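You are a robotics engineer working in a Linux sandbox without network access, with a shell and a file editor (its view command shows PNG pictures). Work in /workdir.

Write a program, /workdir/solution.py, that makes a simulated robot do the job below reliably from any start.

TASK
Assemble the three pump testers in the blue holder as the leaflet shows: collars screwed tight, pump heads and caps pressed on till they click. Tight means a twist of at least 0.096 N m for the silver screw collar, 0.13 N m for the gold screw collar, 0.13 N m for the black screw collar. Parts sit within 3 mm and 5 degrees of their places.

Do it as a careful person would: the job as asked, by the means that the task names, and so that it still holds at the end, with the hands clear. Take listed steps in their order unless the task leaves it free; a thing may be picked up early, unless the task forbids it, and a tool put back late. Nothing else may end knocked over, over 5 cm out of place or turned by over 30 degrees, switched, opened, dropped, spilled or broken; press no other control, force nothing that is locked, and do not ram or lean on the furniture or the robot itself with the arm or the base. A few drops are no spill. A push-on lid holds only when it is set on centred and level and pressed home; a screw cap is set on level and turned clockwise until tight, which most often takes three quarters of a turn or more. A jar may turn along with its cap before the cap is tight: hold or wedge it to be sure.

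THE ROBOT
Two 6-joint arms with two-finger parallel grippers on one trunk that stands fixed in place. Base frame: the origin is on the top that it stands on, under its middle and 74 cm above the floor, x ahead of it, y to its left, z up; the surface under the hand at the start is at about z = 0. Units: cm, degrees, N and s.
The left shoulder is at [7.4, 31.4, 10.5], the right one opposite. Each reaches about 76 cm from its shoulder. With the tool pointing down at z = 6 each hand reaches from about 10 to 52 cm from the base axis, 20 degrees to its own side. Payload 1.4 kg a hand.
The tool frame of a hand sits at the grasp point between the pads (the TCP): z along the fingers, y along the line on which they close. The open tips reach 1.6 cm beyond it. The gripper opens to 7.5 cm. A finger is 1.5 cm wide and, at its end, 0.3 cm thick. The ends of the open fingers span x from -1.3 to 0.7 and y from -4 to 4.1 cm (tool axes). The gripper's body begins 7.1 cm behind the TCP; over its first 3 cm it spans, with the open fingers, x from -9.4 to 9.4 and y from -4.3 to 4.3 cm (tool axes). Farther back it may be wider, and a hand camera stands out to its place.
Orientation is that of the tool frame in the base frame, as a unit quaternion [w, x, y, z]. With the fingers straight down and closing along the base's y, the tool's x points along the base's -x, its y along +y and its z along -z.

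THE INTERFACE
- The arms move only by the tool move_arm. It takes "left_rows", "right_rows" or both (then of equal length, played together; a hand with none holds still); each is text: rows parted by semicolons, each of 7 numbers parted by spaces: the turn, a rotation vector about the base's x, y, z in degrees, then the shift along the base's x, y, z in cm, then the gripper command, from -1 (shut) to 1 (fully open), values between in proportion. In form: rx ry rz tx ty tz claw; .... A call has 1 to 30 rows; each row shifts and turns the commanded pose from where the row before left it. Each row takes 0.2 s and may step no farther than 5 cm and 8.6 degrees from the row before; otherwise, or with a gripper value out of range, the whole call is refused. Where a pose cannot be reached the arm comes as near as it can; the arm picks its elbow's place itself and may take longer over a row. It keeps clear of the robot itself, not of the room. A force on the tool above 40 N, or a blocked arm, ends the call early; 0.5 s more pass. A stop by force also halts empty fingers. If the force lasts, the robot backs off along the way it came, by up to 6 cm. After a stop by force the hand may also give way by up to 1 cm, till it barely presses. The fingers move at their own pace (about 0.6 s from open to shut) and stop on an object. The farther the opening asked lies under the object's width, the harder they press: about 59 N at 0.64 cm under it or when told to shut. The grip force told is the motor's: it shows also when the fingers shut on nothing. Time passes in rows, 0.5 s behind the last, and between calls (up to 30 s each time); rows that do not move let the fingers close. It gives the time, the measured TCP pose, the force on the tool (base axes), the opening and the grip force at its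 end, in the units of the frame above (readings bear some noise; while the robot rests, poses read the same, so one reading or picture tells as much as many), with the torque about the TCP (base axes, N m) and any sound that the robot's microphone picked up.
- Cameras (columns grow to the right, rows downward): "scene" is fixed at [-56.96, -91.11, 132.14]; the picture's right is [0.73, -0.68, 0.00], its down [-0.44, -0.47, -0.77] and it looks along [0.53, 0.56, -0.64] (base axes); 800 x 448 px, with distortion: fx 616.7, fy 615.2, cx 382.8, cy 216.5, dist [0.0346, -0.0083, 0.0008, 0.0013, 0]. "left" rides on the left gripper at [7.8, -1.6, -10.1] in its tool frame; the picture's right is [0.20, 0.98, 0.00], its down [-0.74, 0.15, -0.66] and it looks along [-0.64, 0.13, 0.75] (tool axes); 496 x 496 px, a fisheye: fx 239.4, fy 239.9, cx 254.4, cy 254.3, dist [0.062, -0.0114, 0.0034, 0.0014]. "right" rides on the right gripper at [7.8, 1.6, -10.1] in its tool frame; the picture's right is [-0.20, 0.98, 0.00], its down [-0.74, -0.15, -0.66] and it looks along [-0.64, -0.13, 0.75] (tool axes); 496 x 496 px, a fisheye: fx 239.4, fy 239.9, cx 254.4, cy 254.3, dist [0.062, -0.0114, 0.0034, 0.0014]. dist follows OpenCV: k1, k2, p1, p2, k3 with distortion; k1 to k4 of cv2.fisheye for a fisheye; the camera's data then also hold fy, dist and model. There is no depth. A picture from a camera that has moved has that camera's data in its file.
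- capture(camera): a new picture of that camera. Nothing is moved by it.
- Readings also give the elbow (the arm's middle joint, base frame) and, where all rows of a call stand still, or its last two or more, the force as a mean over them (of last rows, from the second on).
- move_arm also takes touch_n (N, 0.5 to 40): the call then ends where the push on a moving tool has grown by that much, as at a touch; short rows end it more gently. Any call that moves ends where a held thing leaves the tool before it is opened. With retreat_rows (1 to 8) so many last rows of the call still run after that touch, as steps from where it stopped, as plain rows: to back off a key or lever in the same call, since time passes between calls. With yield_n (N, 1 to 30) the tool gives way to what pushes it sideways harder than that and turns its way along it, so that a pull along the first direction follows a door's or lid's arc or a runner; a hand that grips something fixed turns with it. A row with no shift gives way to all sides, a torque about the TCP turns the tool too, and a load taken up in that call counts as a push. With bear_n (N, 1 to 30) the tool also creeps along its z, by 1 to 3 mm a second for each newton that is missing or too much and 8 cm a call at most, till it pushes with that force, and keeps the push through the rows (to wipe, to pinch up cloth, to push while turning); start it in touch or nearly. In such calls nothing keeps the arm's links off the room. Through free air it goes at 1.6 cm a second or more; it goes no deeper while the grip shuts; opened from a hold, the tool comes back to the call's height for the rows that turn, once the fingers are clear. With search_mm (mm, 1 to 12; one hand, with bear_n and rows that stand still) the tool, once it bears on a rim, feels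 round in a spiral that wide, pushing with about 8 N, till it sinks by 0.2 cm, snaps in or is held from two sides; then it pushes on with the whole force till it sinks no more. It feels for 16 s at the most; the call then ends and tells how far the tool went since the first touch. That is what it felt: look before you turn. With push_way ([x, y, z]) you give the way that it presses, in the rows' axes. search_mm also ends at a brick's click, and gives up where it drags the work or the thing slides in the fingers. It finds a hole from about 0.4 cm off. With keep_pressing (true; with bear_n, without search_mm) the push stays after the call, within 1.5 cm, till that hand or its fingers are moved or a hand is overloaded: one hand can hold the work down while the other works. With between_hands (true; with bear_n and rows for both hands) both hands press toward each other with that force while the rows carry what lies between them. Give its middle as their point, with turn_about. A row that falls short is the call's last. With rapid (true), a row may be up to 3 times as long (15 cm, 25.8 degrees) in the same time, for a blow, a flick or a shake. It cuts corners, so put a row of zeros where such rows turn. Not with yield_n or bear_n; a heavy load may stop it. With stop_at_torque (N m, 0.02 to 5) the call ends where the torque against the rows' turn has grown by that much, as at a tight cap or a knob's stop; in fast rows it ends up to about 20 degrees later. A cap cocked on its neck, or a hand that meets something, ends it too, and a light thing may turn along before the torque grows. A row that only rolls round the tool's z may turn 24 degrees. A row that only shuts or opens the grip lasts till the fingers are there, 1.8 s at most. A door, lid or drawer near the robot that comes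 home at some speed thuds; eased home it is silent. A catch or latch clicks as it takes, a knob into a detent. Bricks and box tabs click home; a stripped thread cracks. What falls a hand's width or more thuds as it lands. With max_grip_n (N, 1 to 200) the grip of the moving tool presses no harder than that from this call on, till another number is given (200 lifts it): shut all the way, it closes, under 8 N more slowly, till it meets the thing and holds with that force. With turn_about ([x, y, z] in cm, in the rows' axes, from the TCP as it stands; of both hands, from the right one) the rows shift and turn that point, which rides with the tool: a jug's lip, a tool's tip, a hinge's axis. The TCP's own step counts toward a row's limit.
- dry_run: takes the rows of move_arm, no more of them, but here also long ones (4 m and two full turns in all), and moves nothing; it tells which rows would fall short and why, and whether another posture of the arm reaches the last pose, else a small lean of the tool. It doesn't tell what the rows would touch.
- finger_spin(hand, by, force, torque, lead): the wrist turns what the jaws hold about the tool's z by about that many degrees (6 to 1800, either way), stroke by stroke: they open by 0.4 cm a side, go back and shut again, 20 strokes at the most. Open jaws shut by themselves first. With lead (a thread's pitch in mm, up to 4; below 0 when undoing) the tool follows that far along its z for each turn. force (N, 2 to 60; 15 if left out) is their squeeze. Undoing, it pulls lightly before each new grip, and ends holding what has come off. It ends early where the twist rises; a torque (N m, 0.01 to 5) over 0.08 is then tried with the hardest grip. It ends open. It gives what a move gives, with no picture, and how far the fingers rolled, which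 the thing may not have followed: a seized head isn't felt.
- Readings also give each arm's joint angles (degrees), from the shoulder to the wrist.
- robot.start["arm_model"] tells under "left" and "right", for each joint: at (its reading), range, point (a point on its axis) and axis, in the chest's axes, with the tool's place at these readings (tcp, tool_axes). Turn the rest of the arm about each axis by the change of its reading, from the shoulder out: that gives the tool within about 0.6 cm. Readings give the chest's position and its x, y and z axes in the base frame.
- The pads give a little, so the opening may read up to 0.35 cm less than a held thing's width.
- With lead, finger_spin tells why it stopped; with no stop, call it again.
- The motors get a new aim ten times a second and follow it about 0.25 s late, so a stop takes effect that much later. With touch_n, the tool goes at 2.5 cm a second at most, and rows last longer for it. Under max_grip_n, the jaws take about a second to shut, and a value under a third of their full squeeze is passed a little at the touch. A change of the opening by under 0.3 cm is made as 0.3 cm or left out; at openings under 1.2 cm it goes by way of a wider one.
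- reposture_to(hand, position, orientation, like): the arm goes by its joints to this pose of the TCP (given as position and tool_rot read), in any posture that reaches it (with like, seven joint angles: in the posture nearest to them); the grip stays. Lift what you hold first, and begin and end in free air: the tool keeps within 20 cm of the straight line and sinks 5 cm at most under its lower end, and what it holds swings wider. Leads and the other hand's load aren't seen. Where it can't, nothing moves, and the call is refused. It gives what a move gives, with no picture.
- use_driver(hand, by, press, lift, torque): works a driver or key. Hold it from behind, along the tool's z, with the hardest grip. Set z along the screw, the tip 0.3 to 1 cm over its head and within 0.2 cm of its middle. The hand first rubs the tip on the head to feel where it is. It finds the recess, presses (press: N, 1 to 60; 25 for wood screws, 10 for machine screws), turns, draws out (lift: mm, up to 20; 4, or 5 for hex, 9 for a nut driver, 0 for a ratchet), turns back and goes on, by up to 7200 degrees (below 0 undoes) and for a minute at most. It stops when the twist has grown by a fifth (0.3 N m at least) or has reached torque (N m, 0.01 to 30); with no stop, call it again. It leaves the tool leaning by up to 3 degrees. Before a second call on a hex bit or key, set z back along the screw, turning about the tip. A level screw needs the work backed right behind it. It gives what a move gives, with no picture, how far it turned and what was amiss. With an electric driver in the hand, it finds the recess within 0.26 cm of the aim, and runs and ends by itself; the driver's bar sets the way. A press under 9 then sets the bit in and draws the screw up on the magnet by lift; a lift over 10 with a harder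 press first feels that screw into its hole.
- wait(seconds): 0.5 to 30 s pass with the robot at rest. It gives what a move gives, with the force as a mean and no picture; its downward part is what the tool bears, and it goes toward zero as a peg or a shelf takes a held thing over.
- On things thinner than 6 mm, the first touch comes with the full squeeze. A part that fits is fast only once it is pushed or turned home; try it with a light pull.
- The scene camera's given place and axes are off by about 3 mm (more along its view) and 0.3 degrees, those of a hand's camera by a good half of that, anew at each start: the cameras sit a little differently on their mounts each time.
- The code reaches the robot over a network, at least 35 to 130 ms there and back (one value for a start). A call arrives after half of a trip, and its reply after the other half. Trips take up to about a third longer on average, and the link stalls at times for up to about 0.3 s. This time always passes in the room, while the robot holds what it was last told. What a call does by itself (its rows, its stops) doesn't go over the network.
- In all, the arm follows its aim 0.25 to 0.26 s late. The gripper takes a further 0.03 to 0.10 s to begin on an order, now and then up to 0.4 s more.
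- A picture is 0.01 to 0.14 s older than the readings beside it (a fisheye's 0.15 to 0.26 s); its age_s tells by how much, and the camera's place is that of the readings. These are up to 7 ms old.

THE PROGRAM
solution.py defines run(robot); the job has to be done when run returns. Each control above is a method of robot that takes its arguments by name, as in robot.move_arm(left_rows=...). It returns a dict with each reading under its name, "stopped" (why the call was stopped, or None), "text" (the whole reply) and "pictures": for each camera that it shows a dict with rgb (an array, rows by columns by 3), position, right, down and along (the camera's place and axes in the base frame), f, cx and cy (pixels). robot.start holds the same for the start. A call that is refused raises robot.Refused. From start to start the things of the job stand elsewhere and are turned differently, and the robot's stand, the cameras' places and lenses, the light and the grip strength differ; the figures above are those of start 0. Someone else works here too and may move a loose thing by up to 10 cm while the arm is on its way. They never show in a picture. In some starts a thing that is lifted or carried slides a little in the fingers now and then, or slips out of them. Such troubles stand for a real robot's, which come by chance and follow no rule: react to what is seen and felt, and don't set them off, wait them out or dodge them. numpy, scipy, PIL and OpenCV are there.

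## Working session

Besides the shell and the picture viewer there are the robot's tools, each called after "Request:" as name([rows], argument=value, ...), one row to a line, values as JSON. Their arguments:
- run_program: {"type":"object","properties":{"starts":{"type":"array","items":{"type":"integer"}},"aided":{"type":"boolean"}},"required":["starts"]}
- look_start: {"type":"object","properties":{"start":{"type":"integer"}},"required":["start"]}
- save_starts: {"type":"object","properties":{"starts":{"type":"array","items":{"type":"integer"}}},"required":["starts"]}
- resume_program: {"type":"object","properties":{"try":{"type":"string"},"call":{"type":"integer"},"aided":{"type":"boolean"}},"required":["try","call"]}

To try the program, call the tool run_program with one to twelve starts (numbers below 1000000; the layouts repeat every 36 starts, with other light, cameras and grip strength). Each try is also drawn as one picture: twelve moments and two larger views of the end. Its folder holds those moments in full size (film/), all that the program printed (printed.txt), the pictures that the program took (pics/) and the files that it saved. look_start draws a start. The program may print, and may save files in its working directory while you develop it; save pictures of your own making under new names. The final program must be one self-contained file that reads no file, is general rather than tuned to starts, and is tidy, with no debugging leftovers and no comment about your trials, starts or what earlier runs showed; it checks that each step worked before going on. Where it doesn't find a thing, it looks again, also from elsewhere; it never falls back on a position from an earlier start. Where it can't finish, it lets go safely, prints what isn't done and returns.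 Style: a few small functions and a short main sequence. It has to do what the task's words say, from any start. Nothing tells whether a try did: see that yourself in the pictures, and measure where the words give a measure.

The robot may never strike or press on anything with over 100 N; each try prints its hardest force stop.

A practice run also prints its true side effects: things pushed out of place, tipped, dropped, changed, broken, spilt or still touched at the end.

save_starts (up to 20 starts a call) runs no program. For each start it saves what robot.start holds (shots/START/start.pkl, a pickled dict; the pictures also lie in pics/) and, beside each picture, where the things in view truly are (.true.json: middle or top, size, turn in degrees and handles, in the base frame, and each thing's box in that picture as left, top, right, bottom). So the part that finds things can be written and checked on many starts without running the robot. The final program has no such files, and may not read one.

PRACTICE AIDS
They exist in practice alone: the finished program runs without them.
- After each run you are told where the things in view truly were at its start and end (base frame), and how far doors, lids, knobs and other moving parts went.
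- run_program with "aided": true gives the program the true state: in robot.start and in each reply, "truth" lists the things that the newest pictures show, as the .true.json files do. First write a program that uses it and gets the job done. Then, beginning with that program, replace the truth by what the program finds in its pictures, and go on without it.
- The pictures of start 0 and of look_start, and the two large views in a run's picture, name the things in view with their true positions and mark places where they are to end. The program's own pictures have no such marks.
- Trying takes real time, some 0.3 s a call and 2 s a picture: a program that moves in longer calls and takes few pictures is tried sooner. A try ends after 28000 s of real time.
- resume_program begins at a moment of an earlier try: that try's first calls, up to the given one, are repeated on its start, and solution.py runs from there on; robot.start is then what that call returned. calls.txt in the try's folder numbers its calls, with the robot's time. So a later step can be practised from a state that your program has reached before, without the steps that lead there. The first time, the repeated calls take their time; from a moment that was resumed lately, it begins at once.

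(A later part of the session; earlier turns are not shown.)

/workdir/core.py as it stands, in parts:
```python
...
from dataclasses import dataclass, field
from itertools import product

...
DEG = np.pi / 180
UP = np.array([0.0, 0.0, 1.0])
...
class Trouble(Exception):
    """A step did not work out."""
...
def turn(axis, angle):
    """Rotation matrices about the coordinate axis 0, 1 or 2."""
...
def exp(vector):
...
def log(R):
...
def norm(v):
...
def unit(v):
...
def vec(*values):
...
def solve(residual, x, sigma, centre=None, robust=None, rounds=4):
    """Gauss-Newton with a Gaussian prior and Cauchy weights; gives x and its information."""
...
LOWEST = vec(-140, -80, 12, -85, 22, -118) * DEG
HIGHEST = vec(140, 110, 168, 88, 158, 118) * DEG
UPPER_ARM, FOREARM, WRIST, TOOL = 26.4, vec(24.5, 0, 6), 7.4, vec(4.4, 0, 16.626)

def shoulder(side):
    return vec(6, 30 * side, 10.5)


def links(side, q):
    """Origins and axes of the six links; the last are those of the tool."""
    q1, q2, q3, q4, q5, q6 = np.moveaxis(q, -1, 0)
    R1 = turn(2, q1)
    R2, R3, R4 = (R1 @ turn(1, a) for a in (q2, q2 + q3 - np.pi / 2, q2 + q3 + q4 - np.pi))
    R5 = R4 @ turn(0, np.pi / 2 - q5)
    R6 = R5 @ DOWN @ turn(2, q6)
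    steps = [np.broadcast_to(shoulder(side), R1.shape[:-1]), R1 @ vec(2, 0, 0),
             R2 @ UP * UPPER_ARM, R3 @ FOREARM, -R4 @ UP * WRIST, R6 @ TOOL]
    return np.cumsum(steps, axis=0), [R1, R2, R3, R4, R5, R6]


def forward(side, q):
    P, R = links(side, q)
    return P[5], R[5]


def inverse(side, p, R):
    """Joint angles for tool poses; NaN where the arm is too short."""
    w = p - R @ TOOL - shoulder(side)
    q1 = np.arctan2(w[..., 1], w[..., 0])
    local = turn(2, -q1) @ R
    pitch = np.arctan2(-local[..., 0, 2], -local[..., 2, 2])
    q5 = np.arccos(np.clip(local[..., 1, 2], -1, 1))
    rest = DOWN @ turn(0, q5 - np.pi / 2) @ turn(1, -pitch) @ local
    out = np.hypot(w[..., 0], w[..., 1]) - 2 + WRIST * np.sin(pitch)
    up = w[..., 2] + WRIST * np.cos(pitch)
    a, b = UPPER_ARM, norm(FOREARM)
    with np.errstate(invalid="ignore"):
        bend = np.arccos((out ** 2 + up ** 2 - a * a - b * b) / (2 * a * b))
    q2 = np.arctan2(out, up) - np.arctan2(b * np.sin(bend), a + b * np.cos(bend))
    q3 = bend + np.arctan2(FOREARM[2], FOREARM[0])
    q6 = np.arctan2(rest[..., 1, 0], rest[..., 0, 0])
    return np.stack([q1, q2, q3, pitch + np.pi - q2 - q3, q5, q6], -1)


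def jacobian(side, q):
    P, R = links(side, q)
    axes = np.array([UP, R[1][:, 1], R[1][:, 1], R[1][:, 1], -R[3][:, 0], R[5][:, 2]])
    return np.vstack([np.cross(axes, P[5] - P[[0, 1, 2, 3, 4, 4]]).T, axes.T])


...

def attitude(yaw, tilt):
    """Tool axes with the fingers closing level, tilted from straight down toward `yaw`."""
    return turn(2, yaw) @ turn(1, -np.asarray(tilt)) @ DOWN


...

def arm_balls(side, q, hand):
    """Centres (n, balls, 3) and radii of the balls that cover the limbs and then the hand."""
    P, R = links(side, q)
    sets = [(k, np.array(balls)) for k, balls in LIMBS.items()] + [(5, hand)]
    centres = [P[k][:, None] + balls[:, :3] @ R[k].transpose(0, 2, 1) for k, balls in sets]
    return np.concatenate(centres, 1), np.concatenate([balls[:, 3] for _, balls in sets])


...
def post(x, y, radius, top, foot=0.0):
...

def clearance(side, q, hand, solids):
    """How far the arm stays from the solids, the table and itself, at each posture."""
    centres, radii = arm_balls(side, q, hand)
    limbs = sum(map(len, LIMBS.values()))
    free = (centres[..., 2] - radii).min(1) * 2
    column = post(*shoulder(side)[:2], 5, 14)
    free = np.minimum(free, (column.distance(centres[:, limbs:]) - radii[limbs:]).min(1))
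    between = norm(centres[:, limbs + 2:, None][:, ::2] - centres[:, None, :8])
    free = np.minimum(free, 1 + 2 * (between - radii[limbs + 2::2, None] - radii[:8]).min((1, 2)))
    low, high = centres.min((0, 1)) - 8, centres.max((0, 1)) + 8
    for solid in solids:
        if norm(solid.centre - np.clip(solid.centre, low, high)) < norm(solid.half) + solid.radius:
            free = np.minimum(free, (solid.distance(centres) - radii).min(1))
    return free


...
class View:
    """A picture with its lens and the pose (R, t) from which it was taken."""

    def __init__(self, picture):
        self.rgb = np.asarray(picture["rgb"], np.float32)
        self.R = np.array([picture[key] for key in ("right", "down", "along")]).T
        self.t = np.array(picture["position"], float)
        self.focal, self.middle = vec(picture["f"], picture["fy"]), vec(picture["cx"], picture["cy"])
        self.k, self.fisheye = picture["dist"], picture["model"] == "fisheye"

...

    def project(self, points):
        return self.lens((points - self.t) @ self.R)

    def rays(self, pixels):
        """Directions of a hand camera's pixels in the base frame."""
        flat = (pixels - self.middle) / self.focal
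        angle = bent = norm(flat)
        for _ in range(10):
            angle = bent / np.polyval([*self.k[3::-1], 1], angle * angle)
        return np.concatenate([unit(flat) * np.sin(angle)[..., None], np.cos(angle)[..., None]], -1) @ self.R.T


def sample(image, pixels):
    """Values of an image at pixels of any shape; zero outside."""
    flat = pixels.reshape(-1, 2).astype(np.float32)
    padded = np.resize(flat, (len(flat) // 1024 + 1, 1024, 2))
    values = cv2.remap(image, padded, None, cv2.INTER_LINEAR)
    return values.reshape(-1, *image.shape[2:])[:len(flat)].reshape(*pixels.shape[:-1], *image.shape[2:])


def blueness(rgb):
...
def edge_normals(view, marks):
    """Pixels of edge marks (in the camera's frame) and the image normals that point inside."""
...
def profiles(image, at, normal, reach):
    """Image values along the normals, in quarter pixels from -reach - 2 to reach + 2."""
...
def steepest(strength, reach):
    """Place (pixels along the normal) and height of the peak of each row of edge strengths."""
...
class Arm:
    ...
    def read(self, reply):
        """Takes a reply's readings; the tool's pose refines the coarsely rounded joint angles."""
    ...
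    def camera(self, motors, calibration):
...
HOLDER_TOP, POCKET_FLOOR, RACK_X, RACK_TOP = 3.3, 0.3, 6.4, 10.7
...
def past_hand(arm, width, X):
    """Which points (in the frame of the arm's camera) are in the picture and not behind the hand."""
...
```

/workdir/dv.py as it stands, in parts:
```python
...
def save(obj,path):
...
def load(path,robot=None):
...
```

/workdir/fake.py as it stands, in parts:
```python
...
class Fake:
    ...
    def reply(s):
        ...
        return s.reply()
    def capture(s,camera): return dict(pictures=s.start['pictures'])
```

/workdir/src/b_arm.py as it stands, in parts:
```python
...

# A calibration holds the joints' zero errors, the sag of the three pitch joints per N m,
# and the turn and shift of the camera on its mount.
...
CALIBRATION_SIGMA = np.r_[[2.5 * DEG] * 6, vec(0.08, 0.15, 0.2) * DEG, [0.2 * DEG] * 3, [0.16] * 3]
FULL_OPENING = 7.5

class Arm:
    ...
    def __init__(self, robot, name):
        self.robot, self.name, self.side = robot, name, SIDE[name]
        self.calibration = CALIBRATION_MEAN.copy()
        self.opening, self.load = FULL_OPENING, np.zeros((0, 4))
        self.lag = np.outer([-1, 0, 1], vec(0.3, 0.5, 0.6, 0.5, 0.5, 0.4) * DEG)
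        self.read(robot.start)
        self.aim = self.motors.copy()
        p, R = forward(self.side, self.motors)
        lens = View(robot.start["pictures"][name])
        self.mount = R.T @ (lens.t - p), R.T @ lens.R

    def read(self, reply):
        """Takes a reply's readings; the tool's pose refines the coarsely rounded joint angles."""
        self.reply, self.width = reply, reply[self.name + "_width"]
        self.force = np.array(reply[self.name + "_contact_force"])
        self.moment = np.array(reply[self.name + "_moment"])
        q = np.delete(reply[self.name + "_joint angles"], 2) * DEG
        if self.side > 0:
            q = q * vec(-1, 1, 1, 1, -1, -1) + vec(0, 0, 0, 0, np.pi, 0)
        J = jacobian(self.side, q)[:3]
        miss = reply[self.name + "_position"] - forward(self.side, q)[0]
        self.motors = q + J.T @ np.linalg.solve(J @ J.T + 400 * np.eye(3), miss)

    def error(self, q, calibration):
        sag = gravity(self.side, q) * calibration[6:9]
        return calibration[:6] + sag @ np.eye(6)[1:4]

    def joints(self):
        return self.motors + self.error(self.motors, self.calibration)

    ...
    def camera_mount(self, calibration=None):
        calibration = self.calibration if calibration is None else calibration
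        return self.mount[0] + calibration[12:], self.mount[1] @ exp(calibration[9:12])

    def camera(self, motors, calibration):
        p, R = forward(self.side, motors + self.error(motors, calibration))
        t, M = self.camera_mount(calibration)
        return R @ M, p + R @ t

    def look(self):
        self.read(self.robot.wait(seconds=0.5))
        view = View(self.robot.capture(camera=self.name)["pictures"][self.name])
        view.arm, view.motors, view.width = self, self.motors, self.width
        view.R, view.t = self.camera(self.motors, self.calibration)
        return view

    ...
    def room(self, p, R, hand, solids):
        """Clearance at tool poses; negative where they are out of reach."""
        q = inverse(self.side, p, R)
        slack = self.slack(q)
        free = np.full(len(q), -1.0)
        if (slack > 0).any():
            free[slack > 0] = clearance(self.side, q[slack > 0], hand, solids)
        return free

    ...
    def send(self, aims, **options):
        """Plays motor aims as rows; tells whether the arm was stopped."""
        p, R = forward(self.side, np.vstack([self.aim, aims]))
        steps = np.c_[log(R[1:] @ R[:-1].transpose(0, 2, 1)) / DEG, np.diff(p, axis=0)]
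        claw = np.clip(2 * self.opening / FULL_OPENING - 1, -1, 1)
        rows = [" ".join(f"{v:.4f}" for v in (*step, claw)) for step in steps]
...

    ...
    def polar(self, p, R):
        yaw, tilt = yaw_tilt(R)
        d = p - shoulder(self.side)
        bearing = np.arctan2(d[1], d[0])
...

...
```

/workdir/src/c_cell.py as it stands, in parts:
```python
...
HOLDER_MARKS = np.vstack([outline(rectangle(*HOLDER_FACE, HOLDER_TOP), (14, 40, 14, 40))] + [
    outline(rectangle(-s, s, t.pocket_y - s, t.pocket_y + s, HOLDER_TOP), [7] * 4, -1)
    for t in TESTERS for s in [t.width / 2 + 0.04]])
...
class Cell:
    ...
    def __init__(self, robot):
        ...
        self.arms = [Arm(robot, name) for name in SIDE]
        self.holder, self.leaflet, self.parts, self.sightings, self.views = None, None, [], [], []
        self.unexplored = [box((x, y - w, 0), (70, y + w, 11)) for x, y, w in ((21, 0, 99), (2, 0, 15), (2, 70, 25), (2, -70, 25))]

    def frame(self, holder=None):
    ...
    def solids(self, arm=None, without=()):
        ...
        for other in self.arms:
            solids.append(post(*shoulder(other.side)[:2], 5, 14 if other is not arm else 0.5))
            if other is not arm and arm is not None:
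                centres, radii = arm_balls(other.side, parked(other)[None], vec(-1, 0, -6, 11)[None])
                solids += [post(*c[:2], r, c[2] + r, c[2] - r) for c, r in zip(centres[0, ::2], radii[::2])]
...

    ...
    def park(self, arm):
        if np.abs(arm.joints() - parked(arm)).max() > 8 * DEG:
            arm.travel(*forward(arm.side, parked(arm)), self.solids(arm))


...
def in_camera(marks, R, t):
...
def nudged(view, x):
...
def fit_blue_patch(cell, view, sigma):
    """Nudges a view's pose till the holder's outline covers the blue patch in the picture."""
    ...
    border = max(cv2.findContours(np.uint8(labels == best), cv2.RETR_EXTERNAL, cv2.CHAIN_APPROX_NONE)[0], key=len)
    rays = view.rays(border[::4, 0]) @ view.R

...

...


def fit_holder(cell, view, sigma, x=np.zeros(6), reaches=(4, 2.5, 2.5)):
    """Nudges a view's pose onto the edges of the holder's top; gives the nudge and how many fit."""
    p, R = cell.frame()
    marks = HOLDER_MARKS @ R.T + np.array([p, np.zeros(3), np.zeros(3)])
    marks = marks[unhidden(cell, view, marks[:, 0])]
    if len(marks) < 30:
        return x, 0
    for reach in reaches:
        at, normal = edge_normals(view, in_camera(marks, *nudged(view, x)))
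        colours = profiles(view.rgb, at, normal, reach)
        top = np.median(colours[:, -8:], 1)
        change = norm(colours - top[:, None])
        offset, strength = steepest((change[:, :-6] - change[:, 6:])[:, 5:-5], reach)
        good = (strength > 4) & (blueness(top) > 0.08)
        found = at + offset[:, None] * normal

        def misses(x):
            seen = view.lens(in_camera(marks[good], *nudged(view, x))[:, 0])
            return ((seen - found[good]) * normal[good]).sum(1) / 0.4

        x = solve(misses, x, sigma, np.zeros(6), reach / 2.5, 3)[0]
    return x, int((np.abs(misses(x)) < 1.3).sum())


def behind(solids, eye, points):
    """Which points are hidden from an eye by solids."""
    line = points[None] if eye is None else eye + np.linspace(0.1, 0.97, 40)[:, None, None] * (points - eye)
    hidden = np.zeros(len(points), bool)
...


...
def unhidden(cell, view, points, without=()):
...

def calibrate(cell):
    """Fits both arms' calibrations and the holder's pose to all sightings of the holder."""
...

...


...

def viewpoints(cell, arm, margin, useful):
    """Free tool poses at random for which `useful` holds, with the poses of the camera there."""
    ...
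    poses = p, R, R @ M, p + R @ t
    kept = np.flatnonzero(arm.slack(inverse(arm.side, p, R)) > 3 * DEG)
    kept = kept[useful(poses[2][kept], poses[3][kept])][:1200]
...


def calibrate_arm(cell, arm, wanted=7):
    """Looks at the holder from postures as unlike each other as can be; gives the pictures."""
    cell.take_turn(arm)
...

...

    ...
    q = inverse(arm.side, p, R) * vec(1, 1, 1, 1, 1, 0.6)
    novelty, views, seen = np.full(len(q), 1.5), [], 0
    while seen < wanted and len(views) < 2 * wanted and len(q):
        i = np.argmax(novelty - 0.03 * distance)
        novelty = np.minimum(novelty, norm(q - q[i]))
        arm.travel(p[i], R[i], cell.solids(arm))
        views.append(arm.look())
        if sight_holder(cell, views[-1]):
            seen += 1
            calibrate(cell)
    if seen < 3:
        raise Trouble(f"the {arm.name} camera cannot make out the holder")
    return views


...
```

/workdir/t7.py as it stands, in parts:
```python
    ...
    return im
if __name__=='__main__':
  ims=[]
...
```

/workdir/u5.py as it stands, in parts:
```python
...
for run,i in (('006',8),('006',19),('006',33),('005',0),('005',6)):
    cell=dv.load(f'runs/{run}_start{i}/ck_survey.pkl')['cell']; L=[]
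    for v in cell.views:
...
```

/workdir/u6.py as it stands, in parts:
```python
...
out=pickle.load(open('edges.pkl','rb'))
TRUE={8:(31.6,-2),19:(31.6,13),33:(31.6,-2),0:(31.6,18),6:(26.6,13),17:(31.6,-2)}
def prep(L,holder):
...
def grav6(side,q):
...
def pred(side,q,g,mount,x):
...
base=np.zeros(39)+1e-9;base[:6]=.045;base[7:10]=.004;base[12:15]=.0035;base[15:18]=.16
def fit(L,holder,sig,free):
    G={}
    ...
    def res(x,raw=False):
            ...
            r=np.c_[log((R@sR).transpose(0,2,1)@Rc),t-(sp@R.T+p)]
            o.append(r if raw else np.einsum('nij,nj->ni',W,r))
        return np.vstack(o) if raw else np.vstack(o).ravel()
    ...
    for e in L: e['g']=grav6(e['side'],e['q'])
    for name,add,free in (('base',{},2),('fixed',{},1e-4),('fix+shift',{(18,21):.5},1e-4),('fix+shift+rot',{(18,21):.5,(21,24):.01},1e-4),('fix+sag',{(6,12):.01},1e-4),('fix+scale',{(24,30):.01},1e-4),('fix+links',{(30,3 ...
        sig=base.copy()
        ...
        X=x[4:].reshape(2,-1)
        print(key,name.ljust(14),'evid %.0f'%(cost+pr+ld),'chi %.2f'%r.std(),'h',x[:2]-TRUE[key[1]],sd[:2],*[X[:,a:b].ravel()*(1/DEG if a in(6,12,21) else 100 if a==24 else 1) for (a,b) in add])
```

```bash
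cd /workdir; cat > u7.py <<'EOF'
import pickle,dv,time
from core import *
src=open('u6.py').read()
exec(src[:src.index('def fit(')])
def features(v):
    g=cv2.cvtColor(np.uint8(v.rgb),cv2.COLOR_RGB2GRAY)
    kp,d=cv2.SIFT_create(600,contrastThreshold=0.02).detectAndCompute(g,None)
    px=np.array([k.pt for k in kp])-0.25
    X=v.rays(px)@v.R
    ok=past_hand(v.arm,v.width,X*60)
    return X[ok],d[ok]
def matches(views):
    F=[features(v) for v in views]; M=[]
    for i in range(len(views)):
        for j in range(i):
            if views[i].arm is not views[j].arm and not CROSS: continue
            a,b=F[i][0]@views[i].R.T,F[j][0]@views[j].R.T; base=unit(views[i].t-views[j].t)
            D=np.sqrt(np.maximum((F[i][1]**2).sum(1)[:,None]+(F[j][1]**2).sum(1)-2*F[i][1]@F[j][1].T,0))
            k=D.argmin(1); s=np.partition(D,1,1)
            n=unit(np.cross(base,a)); e=(n*b[k]).sum(1)
            ok=(s[:,0]<0.75*s[:,1])&(np.abs(e)<2*DEG)&((a*b[k]).sum(1)>0.7)
            if ok.sum()>=4: M+=[(i,j,*F[i][0][m],*F[j][0][k[m]]) for m in np.flatnonzero(ok)]
    return np.array(M)
CROSS=True
for run,i in (('006',8),('006',19),('006',33),('005',0),('005',6)):
    cell=dv.load(f'runs/{run}_start{i}/ck_survey.pkl')['cell']; V=cell.views
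    for v in V: v.R,v.t=v.arm.camera(v.motors,v.arm.calibration)
    t0=time.time(); M=matches(V); print(run,i,len(M),time.time()-t0)
    L,holder=out[run,i]; prep(L,holder)
    for e in L: e['g']=grav6(e['side'],e['q'])
    Q=np.array([v.motors for v in V]); sides=np.array([v.arm.side for v in V]); Gv=np.array([grav6(v.arm.side,v.motors) for v in V])
    I,J=M[:,0].astype(int),M[:,1].astype(int)
    G={}
    for s in (1,-1):
        E=[e for e in L if e['side']==s]
        G[s]=[np.array([e[k] for e in E]) for k in('q','g','sp','sR','W')]+[E[0]['mount']]
    def res(x,parts=False):
        p,R=vec(*x[:2],HOLDER_TOP),turn(2,x[2])@turn(1,x[3]);p=p-R@UP*HOLDER_TOP;o=[]
        Rv,tv=np.zeros((len(V),3,3)),np.zeros((len(V),3))
        for k,s in enumerate((1,-1)):
            c=x[4:].reshape(2,-1)[k]
            q,g,sp,sR,W,m=G[s]; Rc,t=pred(s,q,g,m,c)
            r=np.c_[log((R@sR).transpose(0,2,1)@Rc),t-(sp@R.T+p)]
            o.append(np.einsum('nij,nj->ni',W,r))
            Rv[sides==s],tv[sides==s]=pred(s,Q[sides==s],Gv[sides==s],m,c)
        a=np.einsum('nij,nj->ni',Rv[I],M[:,2:5]);b=np.einsum('nij,nj->ni',Rv[J],M[:,5:8]);base_=unit(tv[I]-tv[J])
        na,nb=np.cross(base_,a),np.cross(base_,b)
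        e=(na*b).sum(1)/np.sqrt((na**2+nb**2).sum(1))
        return (np.vstack(o).ravel(),e) if parts else np.r_[np.vstack(o).ravel(),e/(0.3*DEG)]
    for name,add,tilt in (('shift',{(18,21):.5},1e-6),('shift+tilt',{(18,21):.5},.02),('shift+rot',{(18,21):.5,(21,24):.01},1e-6),('shift+rot+tilt',{(18,21):.5,(21,24):.01},.02)):
        sig=base.copy()
        for (a,b),v in add.items(): sig[a:b]=v
        S=np.r_[1e-4,1e-4,.01,tilt,sig,sig]; x0=np.r_[TRUE[i],0,0,np.zeros(78)]
        x,H=solve(res,x0,S,x0,10,3); x,H=solve(res,x,S,x0,3,3);x,H=solve(res,x,S,x0,1.5,3)
        h,e=res(x,True);X=x[4:].reshape(2,-1)
        print(name.ljust(15),'evid %.0f'%((2.25*np.log1p((res(x)/1.5)**2)).sum()+(((x-x0)/S)**2).sum()),'chi %.2f'%h.std(),'epi %.3f'%(np.median(np.abs(e))/DEG),'tilt %.2f'%(x[3]/DEG),X[:,18:21].ravel(),X[:,21:24].ravel()/DEG,'sag',X[:,7:10].ravel()/DEG,'cam',X[:,12:15].ravel()/DEG)
EOF
python3 u7.py
```

```text
006 8 8624 2.078669548034668
shift           evid 4284 chi 2.28 epi 0.089 tilt 0.00 [ 0.88  0.14 -0.17  1.54  0.25 -0.13] [ 0. -0.  0. -0. -0.  0.] sag [ 0.03  0.46 -0.28  0.06 -0.01  0.32] cam [-0.04  0.09  0.09 -0.   -0.11 -0.03]
shift+tilt      evid 4140 chi 1.33 epi 0.090 tilt 1.00 [ 1.    0.14 -0.17  1.68  0.26 -0.09] [ 0.  0.  0. -0. -0.  0.] sag [ 0.04  0.46 -0.31  0.06 -0.01  0.33] cam [ 0.05  0.1   0.09  0.07 -0.11 -0.02]
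shift+rot       evid 4118 chi 1.22 epi 0.089 tilt 0.00 [ 0.85  0.12 -0.49  1.58  0.27 -0.56] [ 0.25 -0.85  0.01  0.12 -0.99  0.02] sag [ 0.03  0.47 -0.34  0.07 -0.02  0.35] cam [-0.06  0.05  0.03  0.07 -0.11 -0.02]
shift+rot+tilt  evid 4113 chi 1.22 epi 0.089 tilt 0.77 [ 0.93  0.12 -0.17  1.67  0.27 -0.25] [ 0.25 -0.11  0.01  0.12 -0.25  0.02] sag [ 0.03  0.47 -0.35  0.07 -0.02  0.35] cam [-0.05  0.05  0.04  0.07 -0.11 -0.02]
006 19 6471 1.8130271434783936
shift           evid 2876 chi 1.59 epi 0.083 tilt 0.00 [ 1.12 -0.28 -0.44  0.02 -0.07 -0.03] [-0. -0.  0.  0. -0. -0.] sag [ 0.    0.1  -0.28  0.04  0.21  0.06] cam [-0.07  0.1   0.02  0.01  0.17  0.05]
shift+tilt      evid 2782 chi 0.99 epi 0.083 tilt 0.74 [ 1.2  -0.25 -0.44  0.07 -0.06 -0.05] [-0.  0.  0.  0. -0.  0.] sag [ 0.01  0.11 -0.23  0.04  0.22  0.06] cam [0.05 0.11 0.04 0.08 0.17 0.05]
shift+rot       evid 2776 chi 1.01 epi 0.082 tilt 0.00 [ 1.12 -0.26 -0.76  0.01 -0.07 -0.37] [-0.07 -0.7   0.03  0.09 -0.8   0.  ] sag [ 0.01  0.12 -0.28  0.04  0.2   0.08] cam [0.04 0.12 0.05 0.13 0.15 0.03]
shift+rot+tilt  evid 2772 chi 1.01 epi 0.082 tilt 0.73 [ 1.21 -0.25 -0.48  0.08 -0.06 -0.06] [-0.07 -0.    0.03  0.09 -0.09 -0.  ] sag [ 0.01  0.13 -0.28  0.04  0.2   0.08] cam [0.05 0.12 0.05 0.13 0.15 0.03]
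006 33 5883 1.644331693649292
shift           evid 2489 chi 2.40 epi 0.070 tilt 0.00 [-0.34 -0.25  0.69 -0.96 -0.01  0.99] [-0. -0. -0.  0. -0.  0.] sag [0.04 0.13 0.29 0.05 0.2  0.2 ] cam [-0.22  0.13  0.07 -0.15  0.03 -0.  ]
shift+tilt      evid 2336 chi 1.02 epi 0.071 tilt 1.32 [-0.28 -0.28  0.73 -0.83 -0.04  0.91] [-0.  0.  0.  0. -0.  0.] sag [0.05 0.14 0.32 0.05 0.21 0.19] cam [-0.16  0.12  0.07 -0.12  0.02 -0.  ]
shift+rot       evid 2312 chi 0.99 epi 0.071 tilt 0.00 [-0.46 -0.31  0.25 -0.99 -0.03  0.3 ] [-0.03 -1.34  0.    0.23 -1.37  0.02] sag [0.06 0.18 0.29 0.07 0.21 0.2 ] cam [-0.09  0.12  0.07 -0.01 -0.   -0.03]
shift+rot+tilt  evid 2304 chi 0.99 epi 0.070 tilt 0.98 [-0.33 -0.31  0.62 -0.86 -0.04  0.72] [-0.04 -0.4   0.    0.23 -0.42  0.02] sag [0.06 0.18 0.28 0.07 0.22 0.19] cam [-0.09  0.12  0.07 -0.01 -0.   -0.03]
005 0 6949 1.5017790794372559
shift           evid 2685 chi 1.76 epi 0.055 tilt 0.00 [ 0.55  0.17  0.32 -0.07 -0.09  0.45] [ 0. -0.  0. -0. -0.  0.] sag [ 0.04  0.17 -0.24  0.03  0.33 -0.04] cam [-0.02  0.13  0.04  0.3   0.08  0.02]
shift+tilt      evid 2579 chi 1.03 epi 0.055 tilt 0.96 [ 0.65  0.16  0.3   0.01 -0.06  0.38] [ 0.  0.  0. -0. -0. -0.] sag [ 0.04  0.21 -0.3   0.03  0.34 -0.04] cam [0.05 0.13 0.04 0.33 0.09 0.03]
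shift+rot       evid 2577 chi 1.01 epi 0.055 tilt 0.00 [ 0.51  0.13 -0.05 -0.1  -0.08 -0.02] [ 0.03 -0.87  0.01 -0.07 -0.93  0.  ] sag [ 0.04  0.18 -0.26  0.03  0.33 -0.03] cam [0.01 0.13 0.04 0.31 0.1  0.04]
shift+rot+tilt  evid 2574 chi 1.01 epi 0.055 tilt 0.67 [ 0.6   0.14  0.21 -0.03 -0.06  0.26] [ 0.02 -0.24  0.01 -0.07 -0.29  0.  ] sag [ 0.04  0.19 -0.27  0.03  0.34 -0.04] cam [0.02 0.13 0.04 0.31 0.1  0.04]
005 6 7409 1.5222105979919434
shift           evid 2964 chi 2.28 epi 0.066 tilt 0.00 [-0.05 -0.25 -0.18  0.64  0.18  0.33] [-0.  0. -0.  0. -0. -0.] sag [ 0.07  0.49 -0.81  0.04  0.03  0.24] cam [ 0.19  0.2   0.11 -0.37  0.06 -0.01]
shift+tilt      evid 2810 chi 1.23 epi 0.066 tilt 1.16 [ 0.1  -0.25 -0.24  0.77  0.19  0.29] [-0.  0. -0.  0. -0. -0.] sag [ 0.07  0.51 -0.83  0.04  0.05  0.23] cam [ 0.27  0.21  0.12 -0.32  0.07  0.  ]
shift+rot       evid 2737 chi 0.98 epi 0.065 tilt 0.00 [-0.04 -0.27 -0.63  0.66  0.2  -0.13] [-0.16 -0.88 -0.05  0.09 -1.45 -0.03] sag [ 0.06  0.5  -0.86  0.06  0.09  0.22] cam [ 0.08  0.19  0.11 -0.14  0.03 -0.02]
shift+rot+tilt  evid 2729 chi 0.97 epi 0.065 tilt 1.02 [ 0.1  -0.26 -0.29  0.77  0.21  0.19] [-0.15  0.11 -0.05  0.11 -0.46 -0.03] sag [ 0.06  0.51 -0.86  0.06  0.1   0.22] cam [ 0.08  0.19  0.11 -0.13  0.03 -0.02]
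```

```bash
cd /workdir; cat > u8.py <<'EOF'
src=open('u7.py').read()
a=src.index("    for name,add,tilt in")
exec(src[:a].replace("for run,i in (('006',8),('006',19),('006',33),('005',0),('005',6)):","def go(run,i):")+'''
    B={(18,21):.8}
    for name,add in (('base',{}),('nosag',{(6,12):1e-9}),('sagall',{(6,12):.01}),('scale',{(24,30):.02}),('scale nosag',{(24,30):.02,(6,12):1e-9}),('links',{(30,36):.3}),('rot',{(21,23):.005}),('all',{(6,12):.01,(24,30):.02,(30,36):.3})):
        sig=base.copy()
        for (a,b),v in {**B,**add}.items(): sig[a:b]=v
        S=np.r_[1e-4,1e-4,.01,.02,sig,sig]; x0=np.r_[TRUE[i],0,0,np.zeros(78)]
        x,H=solve(res,x0,S,x0,10,3); x,H=solve(res,x,S,x0,3,2);x,H=solve(res,x,S,x0,1,4)
        h,e=res(x,True);X=x[4:].reshape(2,-1)
        print(name.ljust(12),'evid %.0f'%((np.log1p((res(x))**2)).sum()+(((x-x0)/S)**2).sum()),'chi %.2f'%h.std(),'epi %.3f'%(np.median(np.abs(e))/DEG),'tilt %.2f'%(x[3]/DEG),*[X[:,a:b].ravel()*(1/DEG if a in(6,12,21) else 100 if a==24 else 1) for (a,b),v in add.items() if v>1e-8 and name!='all'])
for k in (('006',8),('006',19),('006',33),('005',6)): go(*k)
''')
EOF
python3 u8.py
```

```text
006 8 8624 2.1431422233581543
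base         evid 3026 chi 1.41 epi 0.088 tilt 1.01
nosag        evid 3415 chi 2.23 epi 0.111 tilt 0.82
sagall       evid 2942 chi 1.15 epi 0.082 tilt 1.03 [ 0.    0.04  0.52 -0.08  1.61 -0.02  0.    0.07  0.01  0.45  0.49  0.02]
scale        evid 2858 chi 1.16 epi 0.078 tilt 1.02 [ 0.05  4.53 -0.21 -0.21 -0.96  0.06  0.08  1.1  -0.67 -1.05 -0.27  0.12]
scale nosag  evid 2985 chi 1.26 epi 0.088 tilt 0.97 [ 0.14  1.25  0.42 -1.1  -1.01  0.13  0.1   0.37 -0.57 -0.9  -0.19  0.11]
links        evid 2957 chi 1.36 epi 0.082 tilt 0.95 [ 0.07 -0.12  0.1   0.19 -0.11 -0.29 -0.01 -0.15 -0.02  0.12  0.16 -0.08]
rot          evid 3007 chi 1.27 epi 0.087 tilt 0.91 [ 0.24  0.03  0.11 -0.11]
all          evid 2819 chi 1.07 epi 0.078 tilt 1.00
006 19 6471 1.7327814102172852
base         evid 2015 chi 1.00 epi 0.083 tilt 0.75
nosag        evid 2162 chi 1.30 epi 0.092 tilt 0.73
sagall       evid 1980 chi 0.96 epi 0.080 tilt 0.77 [ 0.    0.01  0.19 -0.14  0.78 -0.05  0.    0.05  0.26  0.11  0.77  0.01]
scale        evid 1929 chi 0.95 epi 0.076 tilt 0.78 [-0.09 -1.35 -0.    0.38 -0.55  0.17  0.2   1.45  0.19  0.33 -0.59  0.29]
scale nosag  evid 1965 chi 0.99 epi 0.079 tilt 0.73 [-0.08  0.14  0.14 -0.13 -0.51  0.2   0.27  0.87  0.1  -0.71 -0.57  0.48]
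links        evid 1982 chi 1.04 epi 0.078 tilt 0.77 [-0.   -0.03 -0.02  0.07 -0.24 -0.14  0.02 -0.05  0.08  0.05  0.05 -0.14]
rot          evid 2005 chi 1.02 epi 0.082 tilt 0.76 [-0.08  0.03  0.08 -0.07]
all          evid 1905 chi 0.96 epi 0.073 tilt 0.83
006 33 5883 1.738405704498291
base         evid 1692 chi 1.05 epi 0.071 tilt 1.35
nosag        evid 1860 chi 1.45 epi 0.085 tilt 1.27
sagall       evid 1666 chi 0.98 epi 0.068 tilt 1.35 [ 0.    0.04  0.16  0.45  0.82 -0.01  0.    0.06  0.23  0.3   0.64 -0.03]
scale        evid 1639 chi 0.99 epi 0.065 tilt 1.30 [-0.16  0.15 -0.21 -0.37 -0.33 -0.35  0.12  3.26  0.   -0.54 -0.34  0.22]
scale nosag  evid 1659 chi 1.02 epi 0.069 tilt 1.32 [-0.12  0.04 -0.4  -1.28 -0.22 -0.34  0.18  0.84  0.07 -0.84 -0.23  0.26]
links        evid 1677 chi 1.07 epi 0.068 tilt 1.36 [ 0.01 -0.06  0.07 -0.06 -0.12  0.34  0.03 -0.01 -0.04 -0.08  0.09  0.1 ]
rot          evid 1669 chi 1.02 epi 0.069 tilt 1.34 [-0.05 -0.06  0.2  -0.1 ]
all          evid 1621 chi 0.99 epi 0.064 tilt 1.29
005 6 7409 1.8038547039031982
base         evid 2028 chi 1.25 epi 0.065 tilt 1.16
nosag        evid 2609 chi 2.20 epi 0.089 tilt 1.15
sagall       evid 1992 chi 1.29 epi 0.063 tilt 1.19 [ 0.    0.06  0.72 -0.79  0.98 -0.01  0.    0.04  0.02  0.23 -0.21  0.03]
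scale        evid 1957 chi 1.24 epi 0.057 tilt 1.17 [-0.04  3.98  0.01  1.74 -0.39 -0.03 -0.08 -1.34  0.26  0.19  0.08 -0.01]
scale nosag  evid 2062 chi 1.30 epi 0.071 tilt 1.17 [ 0.03  1.83  0.59  0.49 -0.27 -0.08 -0.06  0.49  0.08 -0.27  0.14 -0.01]
links        evid 2003 chi 1.22 epi 0.063 tilt 1.15 [ 0.1  -0.06 -0.24  0.09  0.41 -0.16  0.01  0.06  0.04  0.06 -0.02  0.01]
rot          evid 1963 chi 0.99 epi 0.065 tilt 1.15 [-0.15  0.24  0.12 -0.32]
all          evid 1921 chi 1.24 epi 0.054 tilt 1.16
```

```bash
cd /workdir; python3 - <<'EOF'
s=open('/workdir/src/a_base.py').read()
s=s.replace('''def shoulder(side):
    return vec(6, 30 * side, 10.5)


def links(side, q):''','''def links(shoulder, q):''')
s=s.replace("np.broadcast_to(shoulder(side), R1.shape[:-1])","np.broadcast_to(shoulder, R1.shape[:-1])")
s=s.replace("def forward(side, q):\n    P, R = links(side, q)","def forward(shoulder, q):\n    P, R = links(shoulder, q)")
s=s.replace("def inverse(side, p, R):","def inverse(shoulder, p, R):").replace("w = p - R @ TOOL - shoulder(side)","w = p - R @ TOOL - shoulder")
a=s.index("def jacobian(");b=s.index("def attitude(")
s=s[:a]+'''def jacobian(q):
    """How the grasp point moves with each joint."""
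    P, R = links(np.zeros(3), q)
    axes = np.array([UP, R[1][:, 1], R[1][:, 1], R[1][:, 1], -R[3][:, 0], R[5][:, 2]])
    return np.cross(axes, P[5] - P[[0, 1, 2, 3, 4, 4]]).T


def gravity(q):
    """Rough torques of the arm's weight on its four middle joints (N m)."""
    P, R = links(np.zeros(3), q)
    masses = [(1.5, (P[1] + P[2]) / 2), (1.0, (P[2] + P[3]) / 2), (0.8, P[4] + R[3] @ vec(3, 0, 1)),
              (0.55, P[4] + R[5] @ vec(0.5, 0, 7))]
    axes = [R[0][..., 1]] * 3 + [-R[3][..., 0]]
    moments = [sum(0.098 * m * (at - P[j + 1]) for m, at in masses[j:]) for j in range(4)]
    return np.stack([(np.cross(UP, moment) * axis).sum(-1) for moment, axis in zip(moments, axes)], -1)


'''+s[b:]
s=s.replace("def arm_balls(side, q, hand):","def arm_balls(shoulder, q, hand):").replace('''    P, R = links(side, q)
    sets''','''    P, R = links(shoulder, q)
    sets''')
s=s.replace("def clearance(side, q, hand, solids):","def clearance(shoulder, q, hand, solids):").replace("arm_balls(side, q, hand)","arm_balls(shoulder, q, hand)").replace("post(*shoulder(side)[:2], 5, 14)","post(*shoulder[:2], 5, 14)")
a=s.index('''        self.k, self.fisheye''');b=s.index("    def project(")
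s=s[:a]+'''        self.bend = [*picture["dist"][3::-1], 1]

    def lens(self, X):
        """Pixels of points in the camera's own frame."""
        r = np.hypot(X[..., 0], X[..., 1]) + 1e-9
        angle = np.arctan2(r, X[..., 2])
        return X[..., :2] * (angle * np.polyval(self.bend, angle * angle) / r)[..., None] * self.focal + self.middle

'''+s[b:]
a=s.index("    def rays(");b=s.index("def sample(")
s=s[:a]+'''    def rays(self, pixels):
        """Directions of pixels in the camera's own frame."""
        flat = (pixels - self.middle) / self.focal
        angle = bent = norm(flat)
        for _ in range(10):
            angle = bent / np.polyval(self.bend, angle * angle)
        return np.concatenate([unit(flat) * np.sin(angle)[..., None], np.cos(angle)[..., None]], -1)


'''+s[b:]
s=s.replace('"""A picture with its lens and the pose (R, t) from which it was taken."""','"""A hand camera\'s picture with its fisheye lens and the pose (R, t) from which it was taken."""')
open('/workdir/src/a_base.py','w').write(s)

s=open('/workdir/src/b_arm.py').read()
a=s.index("# A calibration holds");b=s.index("FULL_OPENING =")
s=s[:a]+'''# A calibration holds the joints' zero and scale errors, their sag per N m, the turn and the
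# shift of the camera on its mount, and the shift of the shoulder.
CALIBRATION_MEAN = np.r_[np.zeros(12), vec(0.05, 0.2, 0.2, 0.6) * DEG, np.zeros(9)]
CALIBRATION_SIGMA = np.r_[[2.5 * DEG] * 6, 0.002, 0.008, [0.004] * 3, 0.002, vec(0.05, 0.15, 0.3, 0.4) * DEG,
                          [0.2 * DEG] * 3, [0.16] * 3, 0.8, 0.4, 0.5]
'''+s[b:]
s=s.replace('''        self.calibration = CALIBRATION_MEAN.copy()
''','''        self.nominal, self.calibration = vec(6, 30 * self.side, 10.5), CALIBRATION_MEAN.copy()
''')
s=s.replace("p, R = forward(self.side, self.motors)","p, R = forward(self.nominal, self.motors)")
s=s.replace("J = jacobian(self.side, q)[:3]","J = jacobian(q)").replace('- forward(self.side, q)[0]','- forward(self.nominal, q)[0]')
a=s.index("    def error(");b=s.index("    def joints(")
s=s[:a]+'''    @property
    def shoulder(self):
        return self.nominal + self.calibration[22:]

    @staticmethod
    def error(q, calibration):
        sag = gravity(q) * calibration[12:16]
        return calibration[:6] + (q - (LOWEST + HIGHEST) / 2) * calibration[6:12] + sag @ np.eye(6)[1:5]

'''+s[b:]
s=s.replace("return self.mount[0] + calibration[12:], self.mount[1] @ exp(calibration[9:12])","return self.mount[0] + calibration[19:22], self.mount[1] @ exp(calibration[16:19])")
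s=s.replace("p, R = forward(self.side, motors + self.error(motors, calibration))","p, R = forward(self.nominal + calibration[22:], motors + self.error(motors, calibration))")
s=s.replace("p, R = forward(self.side, np.vstack([self.aim, aims]))","p, R = forward(self.nominal, np.vstack([self.aim, aims]))")
s=s.replace("forward(self.side,","forward(self.shoulder,").replace("inverse(self.side,","inverse(self.shoulder,").replace("clearance(self.side,","clearance(self.shoulder,").replace("shoulder(self.side)","self.shoulder")
open('/workdir/src/b_arm.py','w').write(s)

s=open('/workdir/src/c_cell.py').read()
s=s.replace("post(*shoulder(other.side)[:2], 5,","post(*other.shoulder[:2], 5,").replace("arm_balls(other.side,","arm_balls(other.shoulder,").replace("forward(arm.side,","forward(arm.shoulder,").replace("inverse(arm.side,","inverse(arm.shoulder,")
s=s.replace("rays = view.rays(border[::4, 0]) @ view.R","rays = view.rays(border[::4, 0])")
s=s.replace("self.holder, self.leaflet, self.parts, self.sightings, self.views = None, None, [], [], []","self.holder, self.leaflet, self.parts, self.views = None, None, [], []")
a=s.index("def fit_holder(");b=s.index("def behind(")
s=s[:a]+'''def fit_holder(cell, view, sigma, x=np.zeros(6), reaches=(4, 2.5, 2.5)):
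    """Nudges a view's pose onto the edges of the holder's top; gives the nudge and the edge points that fit."""
    p, R = cell.frame()
    marks = HOLDER_MARKS @ R.T + np.array([p, np.zeros(3), np.zeros(3)])
    marks = marks[unhidden(cell, view, marks[:, 0])]
    if len(marks) < 30:
        return x, []
    for reach in reaches:
        at, normal = edge_normals(view, in_camera(marks, *nudged(view, x)))
        colours = profiles(view.rgb, at, normal, reach)
        top = np.median(colours[:, -8:], 1)
        change = norm(colours - top[:, None])
        offset, strength = steepest((change[:, :-6] - change[:, 6:])[:, 5:-5], reach)
        good = (strength > 4) & (blueness(top) > 0.08)
        edges = np.c_[(marks[:, 0] - p) @ R, at + offset[:, None] * normal, normal][good]
        x = solve(lambda x: edge_misses(view, *nudged(view, x), edges, (p, R)) / 0.4,
                  x, sigma, np.zeros(6), reach / 2.5, 3)[0]
    return x, edges[np.abs(edge_misses(view, *nudged(view, x), edges, (p, R))) < 0.6]


def edge_misses(view, Rc, t, edges, frame):
    """Pixels by which points of a thing miss their edges; rows of `edges` are (point, pixel, normal)."""
    seen = view.lens((edges[:, :3] @ frame[1].T + frame[0] - t) @ Rc)
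    return ((seen - edges[:, 3:5]) * edges[:, 5:]).sum(1)


'''+s[b:]
a=s.index("def calibrate(cell)");b=s.index("def viewpoints(")
s=s[:a]+'''def matching_rays(views):
    """Rows (i, j, ray in view i, ray in view j) for the features that pairs of views share."""
    features, rows = [], [np.zeros((0, 8))]
    for view in views:
        grey = cv2.cvtColor(np.uint8(view.rgb), cv2.COLOR_RGB2GRAY)
        points, looks = cv2.SIFT_create(600, contrastThreshold=0.02).detectAndCompute(grey, None)
        rays = view.rays(np.array([point.pt for point in points]) - 0.25)
        clear = past_hand(view.arm, view.width, 60 * rays)
        features.append((rays[clear], unit(looks[clear])))
    for i, j in combinations(range(len(views)), 2):
        unlike = 1 - features[i][1] @ features[j][1].T
        best, second = np.partition(unlike, 1, 1)[:, :2].T
        a, b = features[i][0], features[j][0][unlike.argmin(1)]
        u, v = a @ views[i].R.T, b @ views[j].R.T
        good = (best < 0.56 * second) & (np.abs(skew(u, v, views[i].t - views[j].t)) < 1.5 * DEG) & ((u * v).sum(1) > 0.7)
        if good.sum() >= 4:
            rows.append(np.c_[np.tile([i, j], (len(a), 1)), a, b][good][:40])
    return np.vstack(rows)


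def skew(u, v, baseline):
    """The angle by which rays from two eyes miss each other."""
    a, b = np.cross(unit(baseline), u), np.cross(unit(baseline), v)
    return (a * v).sum(1) / np.sqrt((a * a + b * b).sum(1) + 1e-9)


def calibrate(cell, matches=np.zeros((0, 8))):
    """Fits both arms' calibrations and the holder's pose to its edges and to matching features."""
    motors = np.array([view.motors for view in cell.views])
    i, j = matches[:, :2].T.astype(int)

    def cameras(x):
        Rc, t = np.zeros((len(motors), 3, 3)), np.zeros((len(motors), 3))
        for arm, calibration in zip(cell.arms, x[3:].reshape(2, -1)):
            own = np.array([view.arm is arm for view in cell.views])
            Rc[own], t[own] = arm.camera(motors[own], calibration)
        return Rc, t

    def misses(x):
        Rc, t = cameras(x)
        u, v = (np.einsum("nij,nj->ni", Rc[k], ray) for k, ray in ((i, matches[:, 2:5]), (j, matches[:, 5:])))
        return np.concatenate([skew(u, v, t[i] - t[j]) / (0.3 * DEG)] + [
            edge_misses(view, Rc[k], t[k], view.edges[::3], cell.frame(x[:3])) / 1.2
            for k, view in enumerate(cell.views) if len(view.edges)])

    x = np.r_[cell.holder, cell.arms[0].calibration, cell.arms[1].calibration]
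    sigma = np.r_[2, 2, 0.3 * DEG, CALIBRATION_SIGMA, CALIBRATION_SIGMA]
    for robust in (30, 4, 1):
        x = solve(misses, x, sigma, np.r_[x[:2], 0, CALIBRATION_MEAN, CALIBRATION_MEAN], robust, 2)[0]
    cell.holder = x[:3]
    for arm, calibration in zip(cell.arms, x[3:].reshape(2, -1)):
        arm.calibration = calibration
    for view, view.R, view.t in zip(cell.views, *cameras(x)):
        pass


def sight_holder(cell, view):
    """Finds the holder's edges in a picture taken from a pose that may be well off."""
    sigma = np.repeat([3 * DEG, 1.2], 3)
    fits = [fit_holder(cell, view, sigma, x, (8, 5, 3, 2.5, 2.5))[1] for x in (np.zeros(6), fit_blue_patch(cell, view, sigma))]
    edges = max(fits, key=len)
    view.edges = edges if len(edges) >= 120 else []
    return len(view.edges) > 0


'''+s[b:]
s=s.replace('''    for view, view.R, view.t in zip(cell.views, *cameras(x)):
        pass
''','''    for view, Rc, t in zip(cell.views, *cameras(x)):
        view.R, view.t = Rc, t
''')
s=s.replace('''    novelty, views, seen = np.full(len(q), 1.5), [], 0
    while seen < wanted and len(views) < 2 * wanted and len(q):
''','''    novelty, seen = np.full(len(q), 1.5), 0
    for _ in range(2 * wanted if len(q) else 0):
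''').replace('''        views.append(arm.look())
        if sight_holder(cell, views[-1]):
            seen += 1
            calibrate(cell)
    if seen < 3:
        raise Trouble(f"the {arm.name} camera cannot make out the holder")
    return views
''','''        cell.views.append(arm.look())
        if sight_holder(cell, cell.views[-1]):
            seen += 1
            calibrate(cell)
        if seen == wanted:
            break
    if seen < 3:
        raise Trouble(f"the {arm.name} camera cannot make out the holder")
''').replace("wanted=7","wanted=6").replace("as can be; gives the pictures.","as can be.")
open('/workdir/src/c_cell.py','w').write(s)
s=open('/workdir/src/a_base.py').read()
s=s.replace("from itertools import product","from itertools import combinations, product")
open('/workdir/src/a_base.py','w').write(s)
s=open('/workdir/src/b_arm.py').read()
s=s.replace("view.arm, view.motors, view.width = self, self.motors, self.width","view.arm, view.motors, view.width, view.edges = self, self.motors, self.width, []")
open('/workdir/src/b_arm.py','w').write(s)
s=open('/workdir/fake.py').read()
s=s.replace("forward(side,","forward(vec(6,30*side,10.5),").replace("inverse(side,","inverse(vec(6,30*side,10.5),").replace("    def capture(","    def wait(s,seconds): s.clock+=seconds; return s.reply()\n    def capture(")
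open('/workdir/fake.py','w').write(s)
EOF
sh build.sh
cat > u9.py <<'EOF'
import dv,core,time,pickle
from core import *
from truth import truth
np.set_printoptions(linewidth=200,suppress=True,precision=2)
def upgrade(run,i):
    cell=dv.load(f'runs/{run}_start{i}/ck_survey.pkl')['cell']
    for a in cell.arms: a.nominal=vec(6,30*a.side,10.5); a.calibration=CALIBRATION_MEAN.copy()
    V=cell.views; cell.views=[]; cell.holder=cell.holder+vec(1,-1,0)
    t0=time.time()
    for v in V:
        v.bend=[*v.k[3::-1],1]; v.edges=[]
        v.R,v.t=v.arm.camera(v.motors,v.arm.calibration); cell.views.append(v)
        if sum(len(w.edges)>0 for w in cell.views if w.arm is v.arm)<6:
            if sight_holder(cell,v): calibrate(cell)
            print(len(v.edges),end=' ')
    print(cell.holder,time.time()-t0)
    for v in V:
        e=fit_holder(cell,v,np.repeat([0.5*DEG,.3],3))[1]; v.edges=e if len(e)>100 else []
    M=matching_rays(V); calibrate(cell,M); print(len(M),cell.holder,time.time()-t0)
    for a in cell.arms: c=a.calibration; print(c[:6]/DEG,c[6:12]*100,c[12:19]/DEG,c[19:])
    print([round(float(edge_misses(v,v.R,v.t,v.edges,cell.frame()).std()),2) for v in V if len(v.edges)])
    return cell
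if __name__=='__main__':
  for run,i in (('006',8),('006',19),('006',33),('005',0),('005',6)):
    dv.save(upgrade(run,i),f'cell{i}.pkl')
EOF
python3 u9.py
```

```text
190 189 173 190 191 163 186 192 169 190 164 148 [30.61 -2.21 -0.  ] 3.402221918106079
6759 [30.25 -2.2  -0.  ] 6.046948671340942
[ 0.38  1.11 -3.08  2.2   0.66 -0.67] [ 0.08  1.32 -0.05  0.35 -0.52  0.03] [-0.06  0.57  0.17  0.47 -0.22  0.07  0.06] [-0.14  0.01 -0.19 -0.45 -0.1  -0.06]
[ 0.45 -0.1  -0.16  4.54  1.95  0.93] [ 0.19 -0.07 -0.3  -0.36 -0.1   0.1 ] [ 0.04  0.05  0.15  0.29 -0.06 -0.12 -0.04] [-0.3  -0.18 -0.26  0.44  0.1  -0.35]
[0.34, 0.54, 0.34, 0.3, 0.37, 0.28, 0.35, 0.4, 0.3, 0.76, 0.5, 0.59, 0.43, 0.26, 0.5, 0.39, 0.34, 0.64, 0.94, 0.85]
187 190 190 191 191 175 173 182 187 182 183 170 [31.22 12.86  0.  ] 3.4324851036071777
5004 [31.02 13.07  0.  ] 6.05783748626709
[ 0.55 -0.09 -1.19  2.89  0.53 -0.76] [-0.07 -0.57 -0.08  0.29 -0.12  0.13] [ 0.05  0.22  0.03  0.66 -0.05  0.09  0.05] [-0.08  0.07 -0.37  0.59 -0.07 -0.18]
[-0.19 -0.08 -1.76 -0.19 -1.15 -2.44] [ 0.15  0.2   0.1   0.22 -0.3   0.24] [ 0.04  0.31  0.13  0.5  -0.17  0.19  0.07] [-0.33  0.12  0.16 -0.59  0.07 -0.06]
[0.53, 0.35, 0.42, 0.41, 0.81, 0.32, 0.49, 0.33, 0.14, 0.24, 0.86, 0.35, 0.28, 0.33, 0.41, 0.84, 0.69, 0.39, 0.28]
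156 178 168 130 156 162 156 185 166 171 152 145 [32.51 -1.88  0.  ] 3.332927703857422
4578 [32.15 -1.99  0.  ] 5.943805456161499
[-0.39  0.82 -1.1  -0.77 -1.4  -0.18] [-0.11 -0.08 -0.03  0.04 -0.02 -0.29] [ 0.04  0.19  0.47  0.74 -0.31  0.13  0.09] [ 0.24  0.01 -0.28  0.32 -0.08  0.48]
[ 0.25  0.86 -0.91 -2.83  1.21  0.16] [0.07 0.65 0.02 0.1  0.12 0.07] [ 0.01  0.27  0.37  0.83 -0.28  0.03  0.01] [ 0.17  0.06 -0.39 -0.32  0.08  0.84]
[0.41, 0.35, 0.39, 0.46, 0.38, 0.42, 0.44, 0.45, 0.27, 0.38, 0.33, 0.56, 0.36, 0.47, 0.42, 0.39, 0.4, 0.4]
175 184 172 125 168 173 181 185 162 173 144 182 [31.37 18.    0.  ] 3.3622372150421143
5305 [31.35 17.94  0.  ] 5.7300705909729
[ 0.1   0.33 -0.89  1.02  0.49 -3.14] [-0.02  0.48 -0.16 -0.02  0.27 -0.17] [-0.    0.26 -0.2   0.8   0.04  0.14  0.06] [ 0.09  0.08 -0.45  0.39  0.15  0.14]
[-0.07 -0.14 -1.24 -0.28 -0.59 -1.99] [-0.03 -0.36  0.09 -0.35 -0.09 -0.25] [ 0.07  0.28 -0.09  0.93  0.21  0.07  0.01] [-0.22  0.04 -0.03 -0.39 -0.15  0.21]
[0.36, 0.46, 0.27, 0.43, 0.57, 0.3, 0.33, 0.36, 0.55, 0.46, 0.26, 0.74, 0.35, 0.34, 0.31, 0.45, 0.42, 0.69]
180 177 185 182 192 180 175 181 149 171 162 155 [26.21 13.28 -0.  ] 3.3740317821502686
5346 [26.1  13.31 -0.  ] 5.960059642791748
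[-0.44  0.39 -3.24 -0.64 -2.39  1.97] [-0.12  1.03  0.15  0.54 -0.17 -0.17] [ 0.01  0.61 -0.24  0.65  0.19  0.17  0.08] [ 0.06  0.17 -0.16 -0.69 -0.22  0.1 ]
[-0.08  0.53  0.62  1.69 -0.65 -2.62] [ 0.   -0.23  0.26  0.31  0.25 -0.08] [ 0.07 -0.    0.43  0.32 -0.24  0.07  0.02] [ 0.12  0.05 -0.12  0.69  0.22  0.39]
[0.35, 0.49, 0.38, 0.43, 0.43, 0.34, 0.47, 0.3, 0.3, 0.59, 0.57, 0.77, 0.42, 0.4, 0.5, 0.39, 0.3, 0.71]
```

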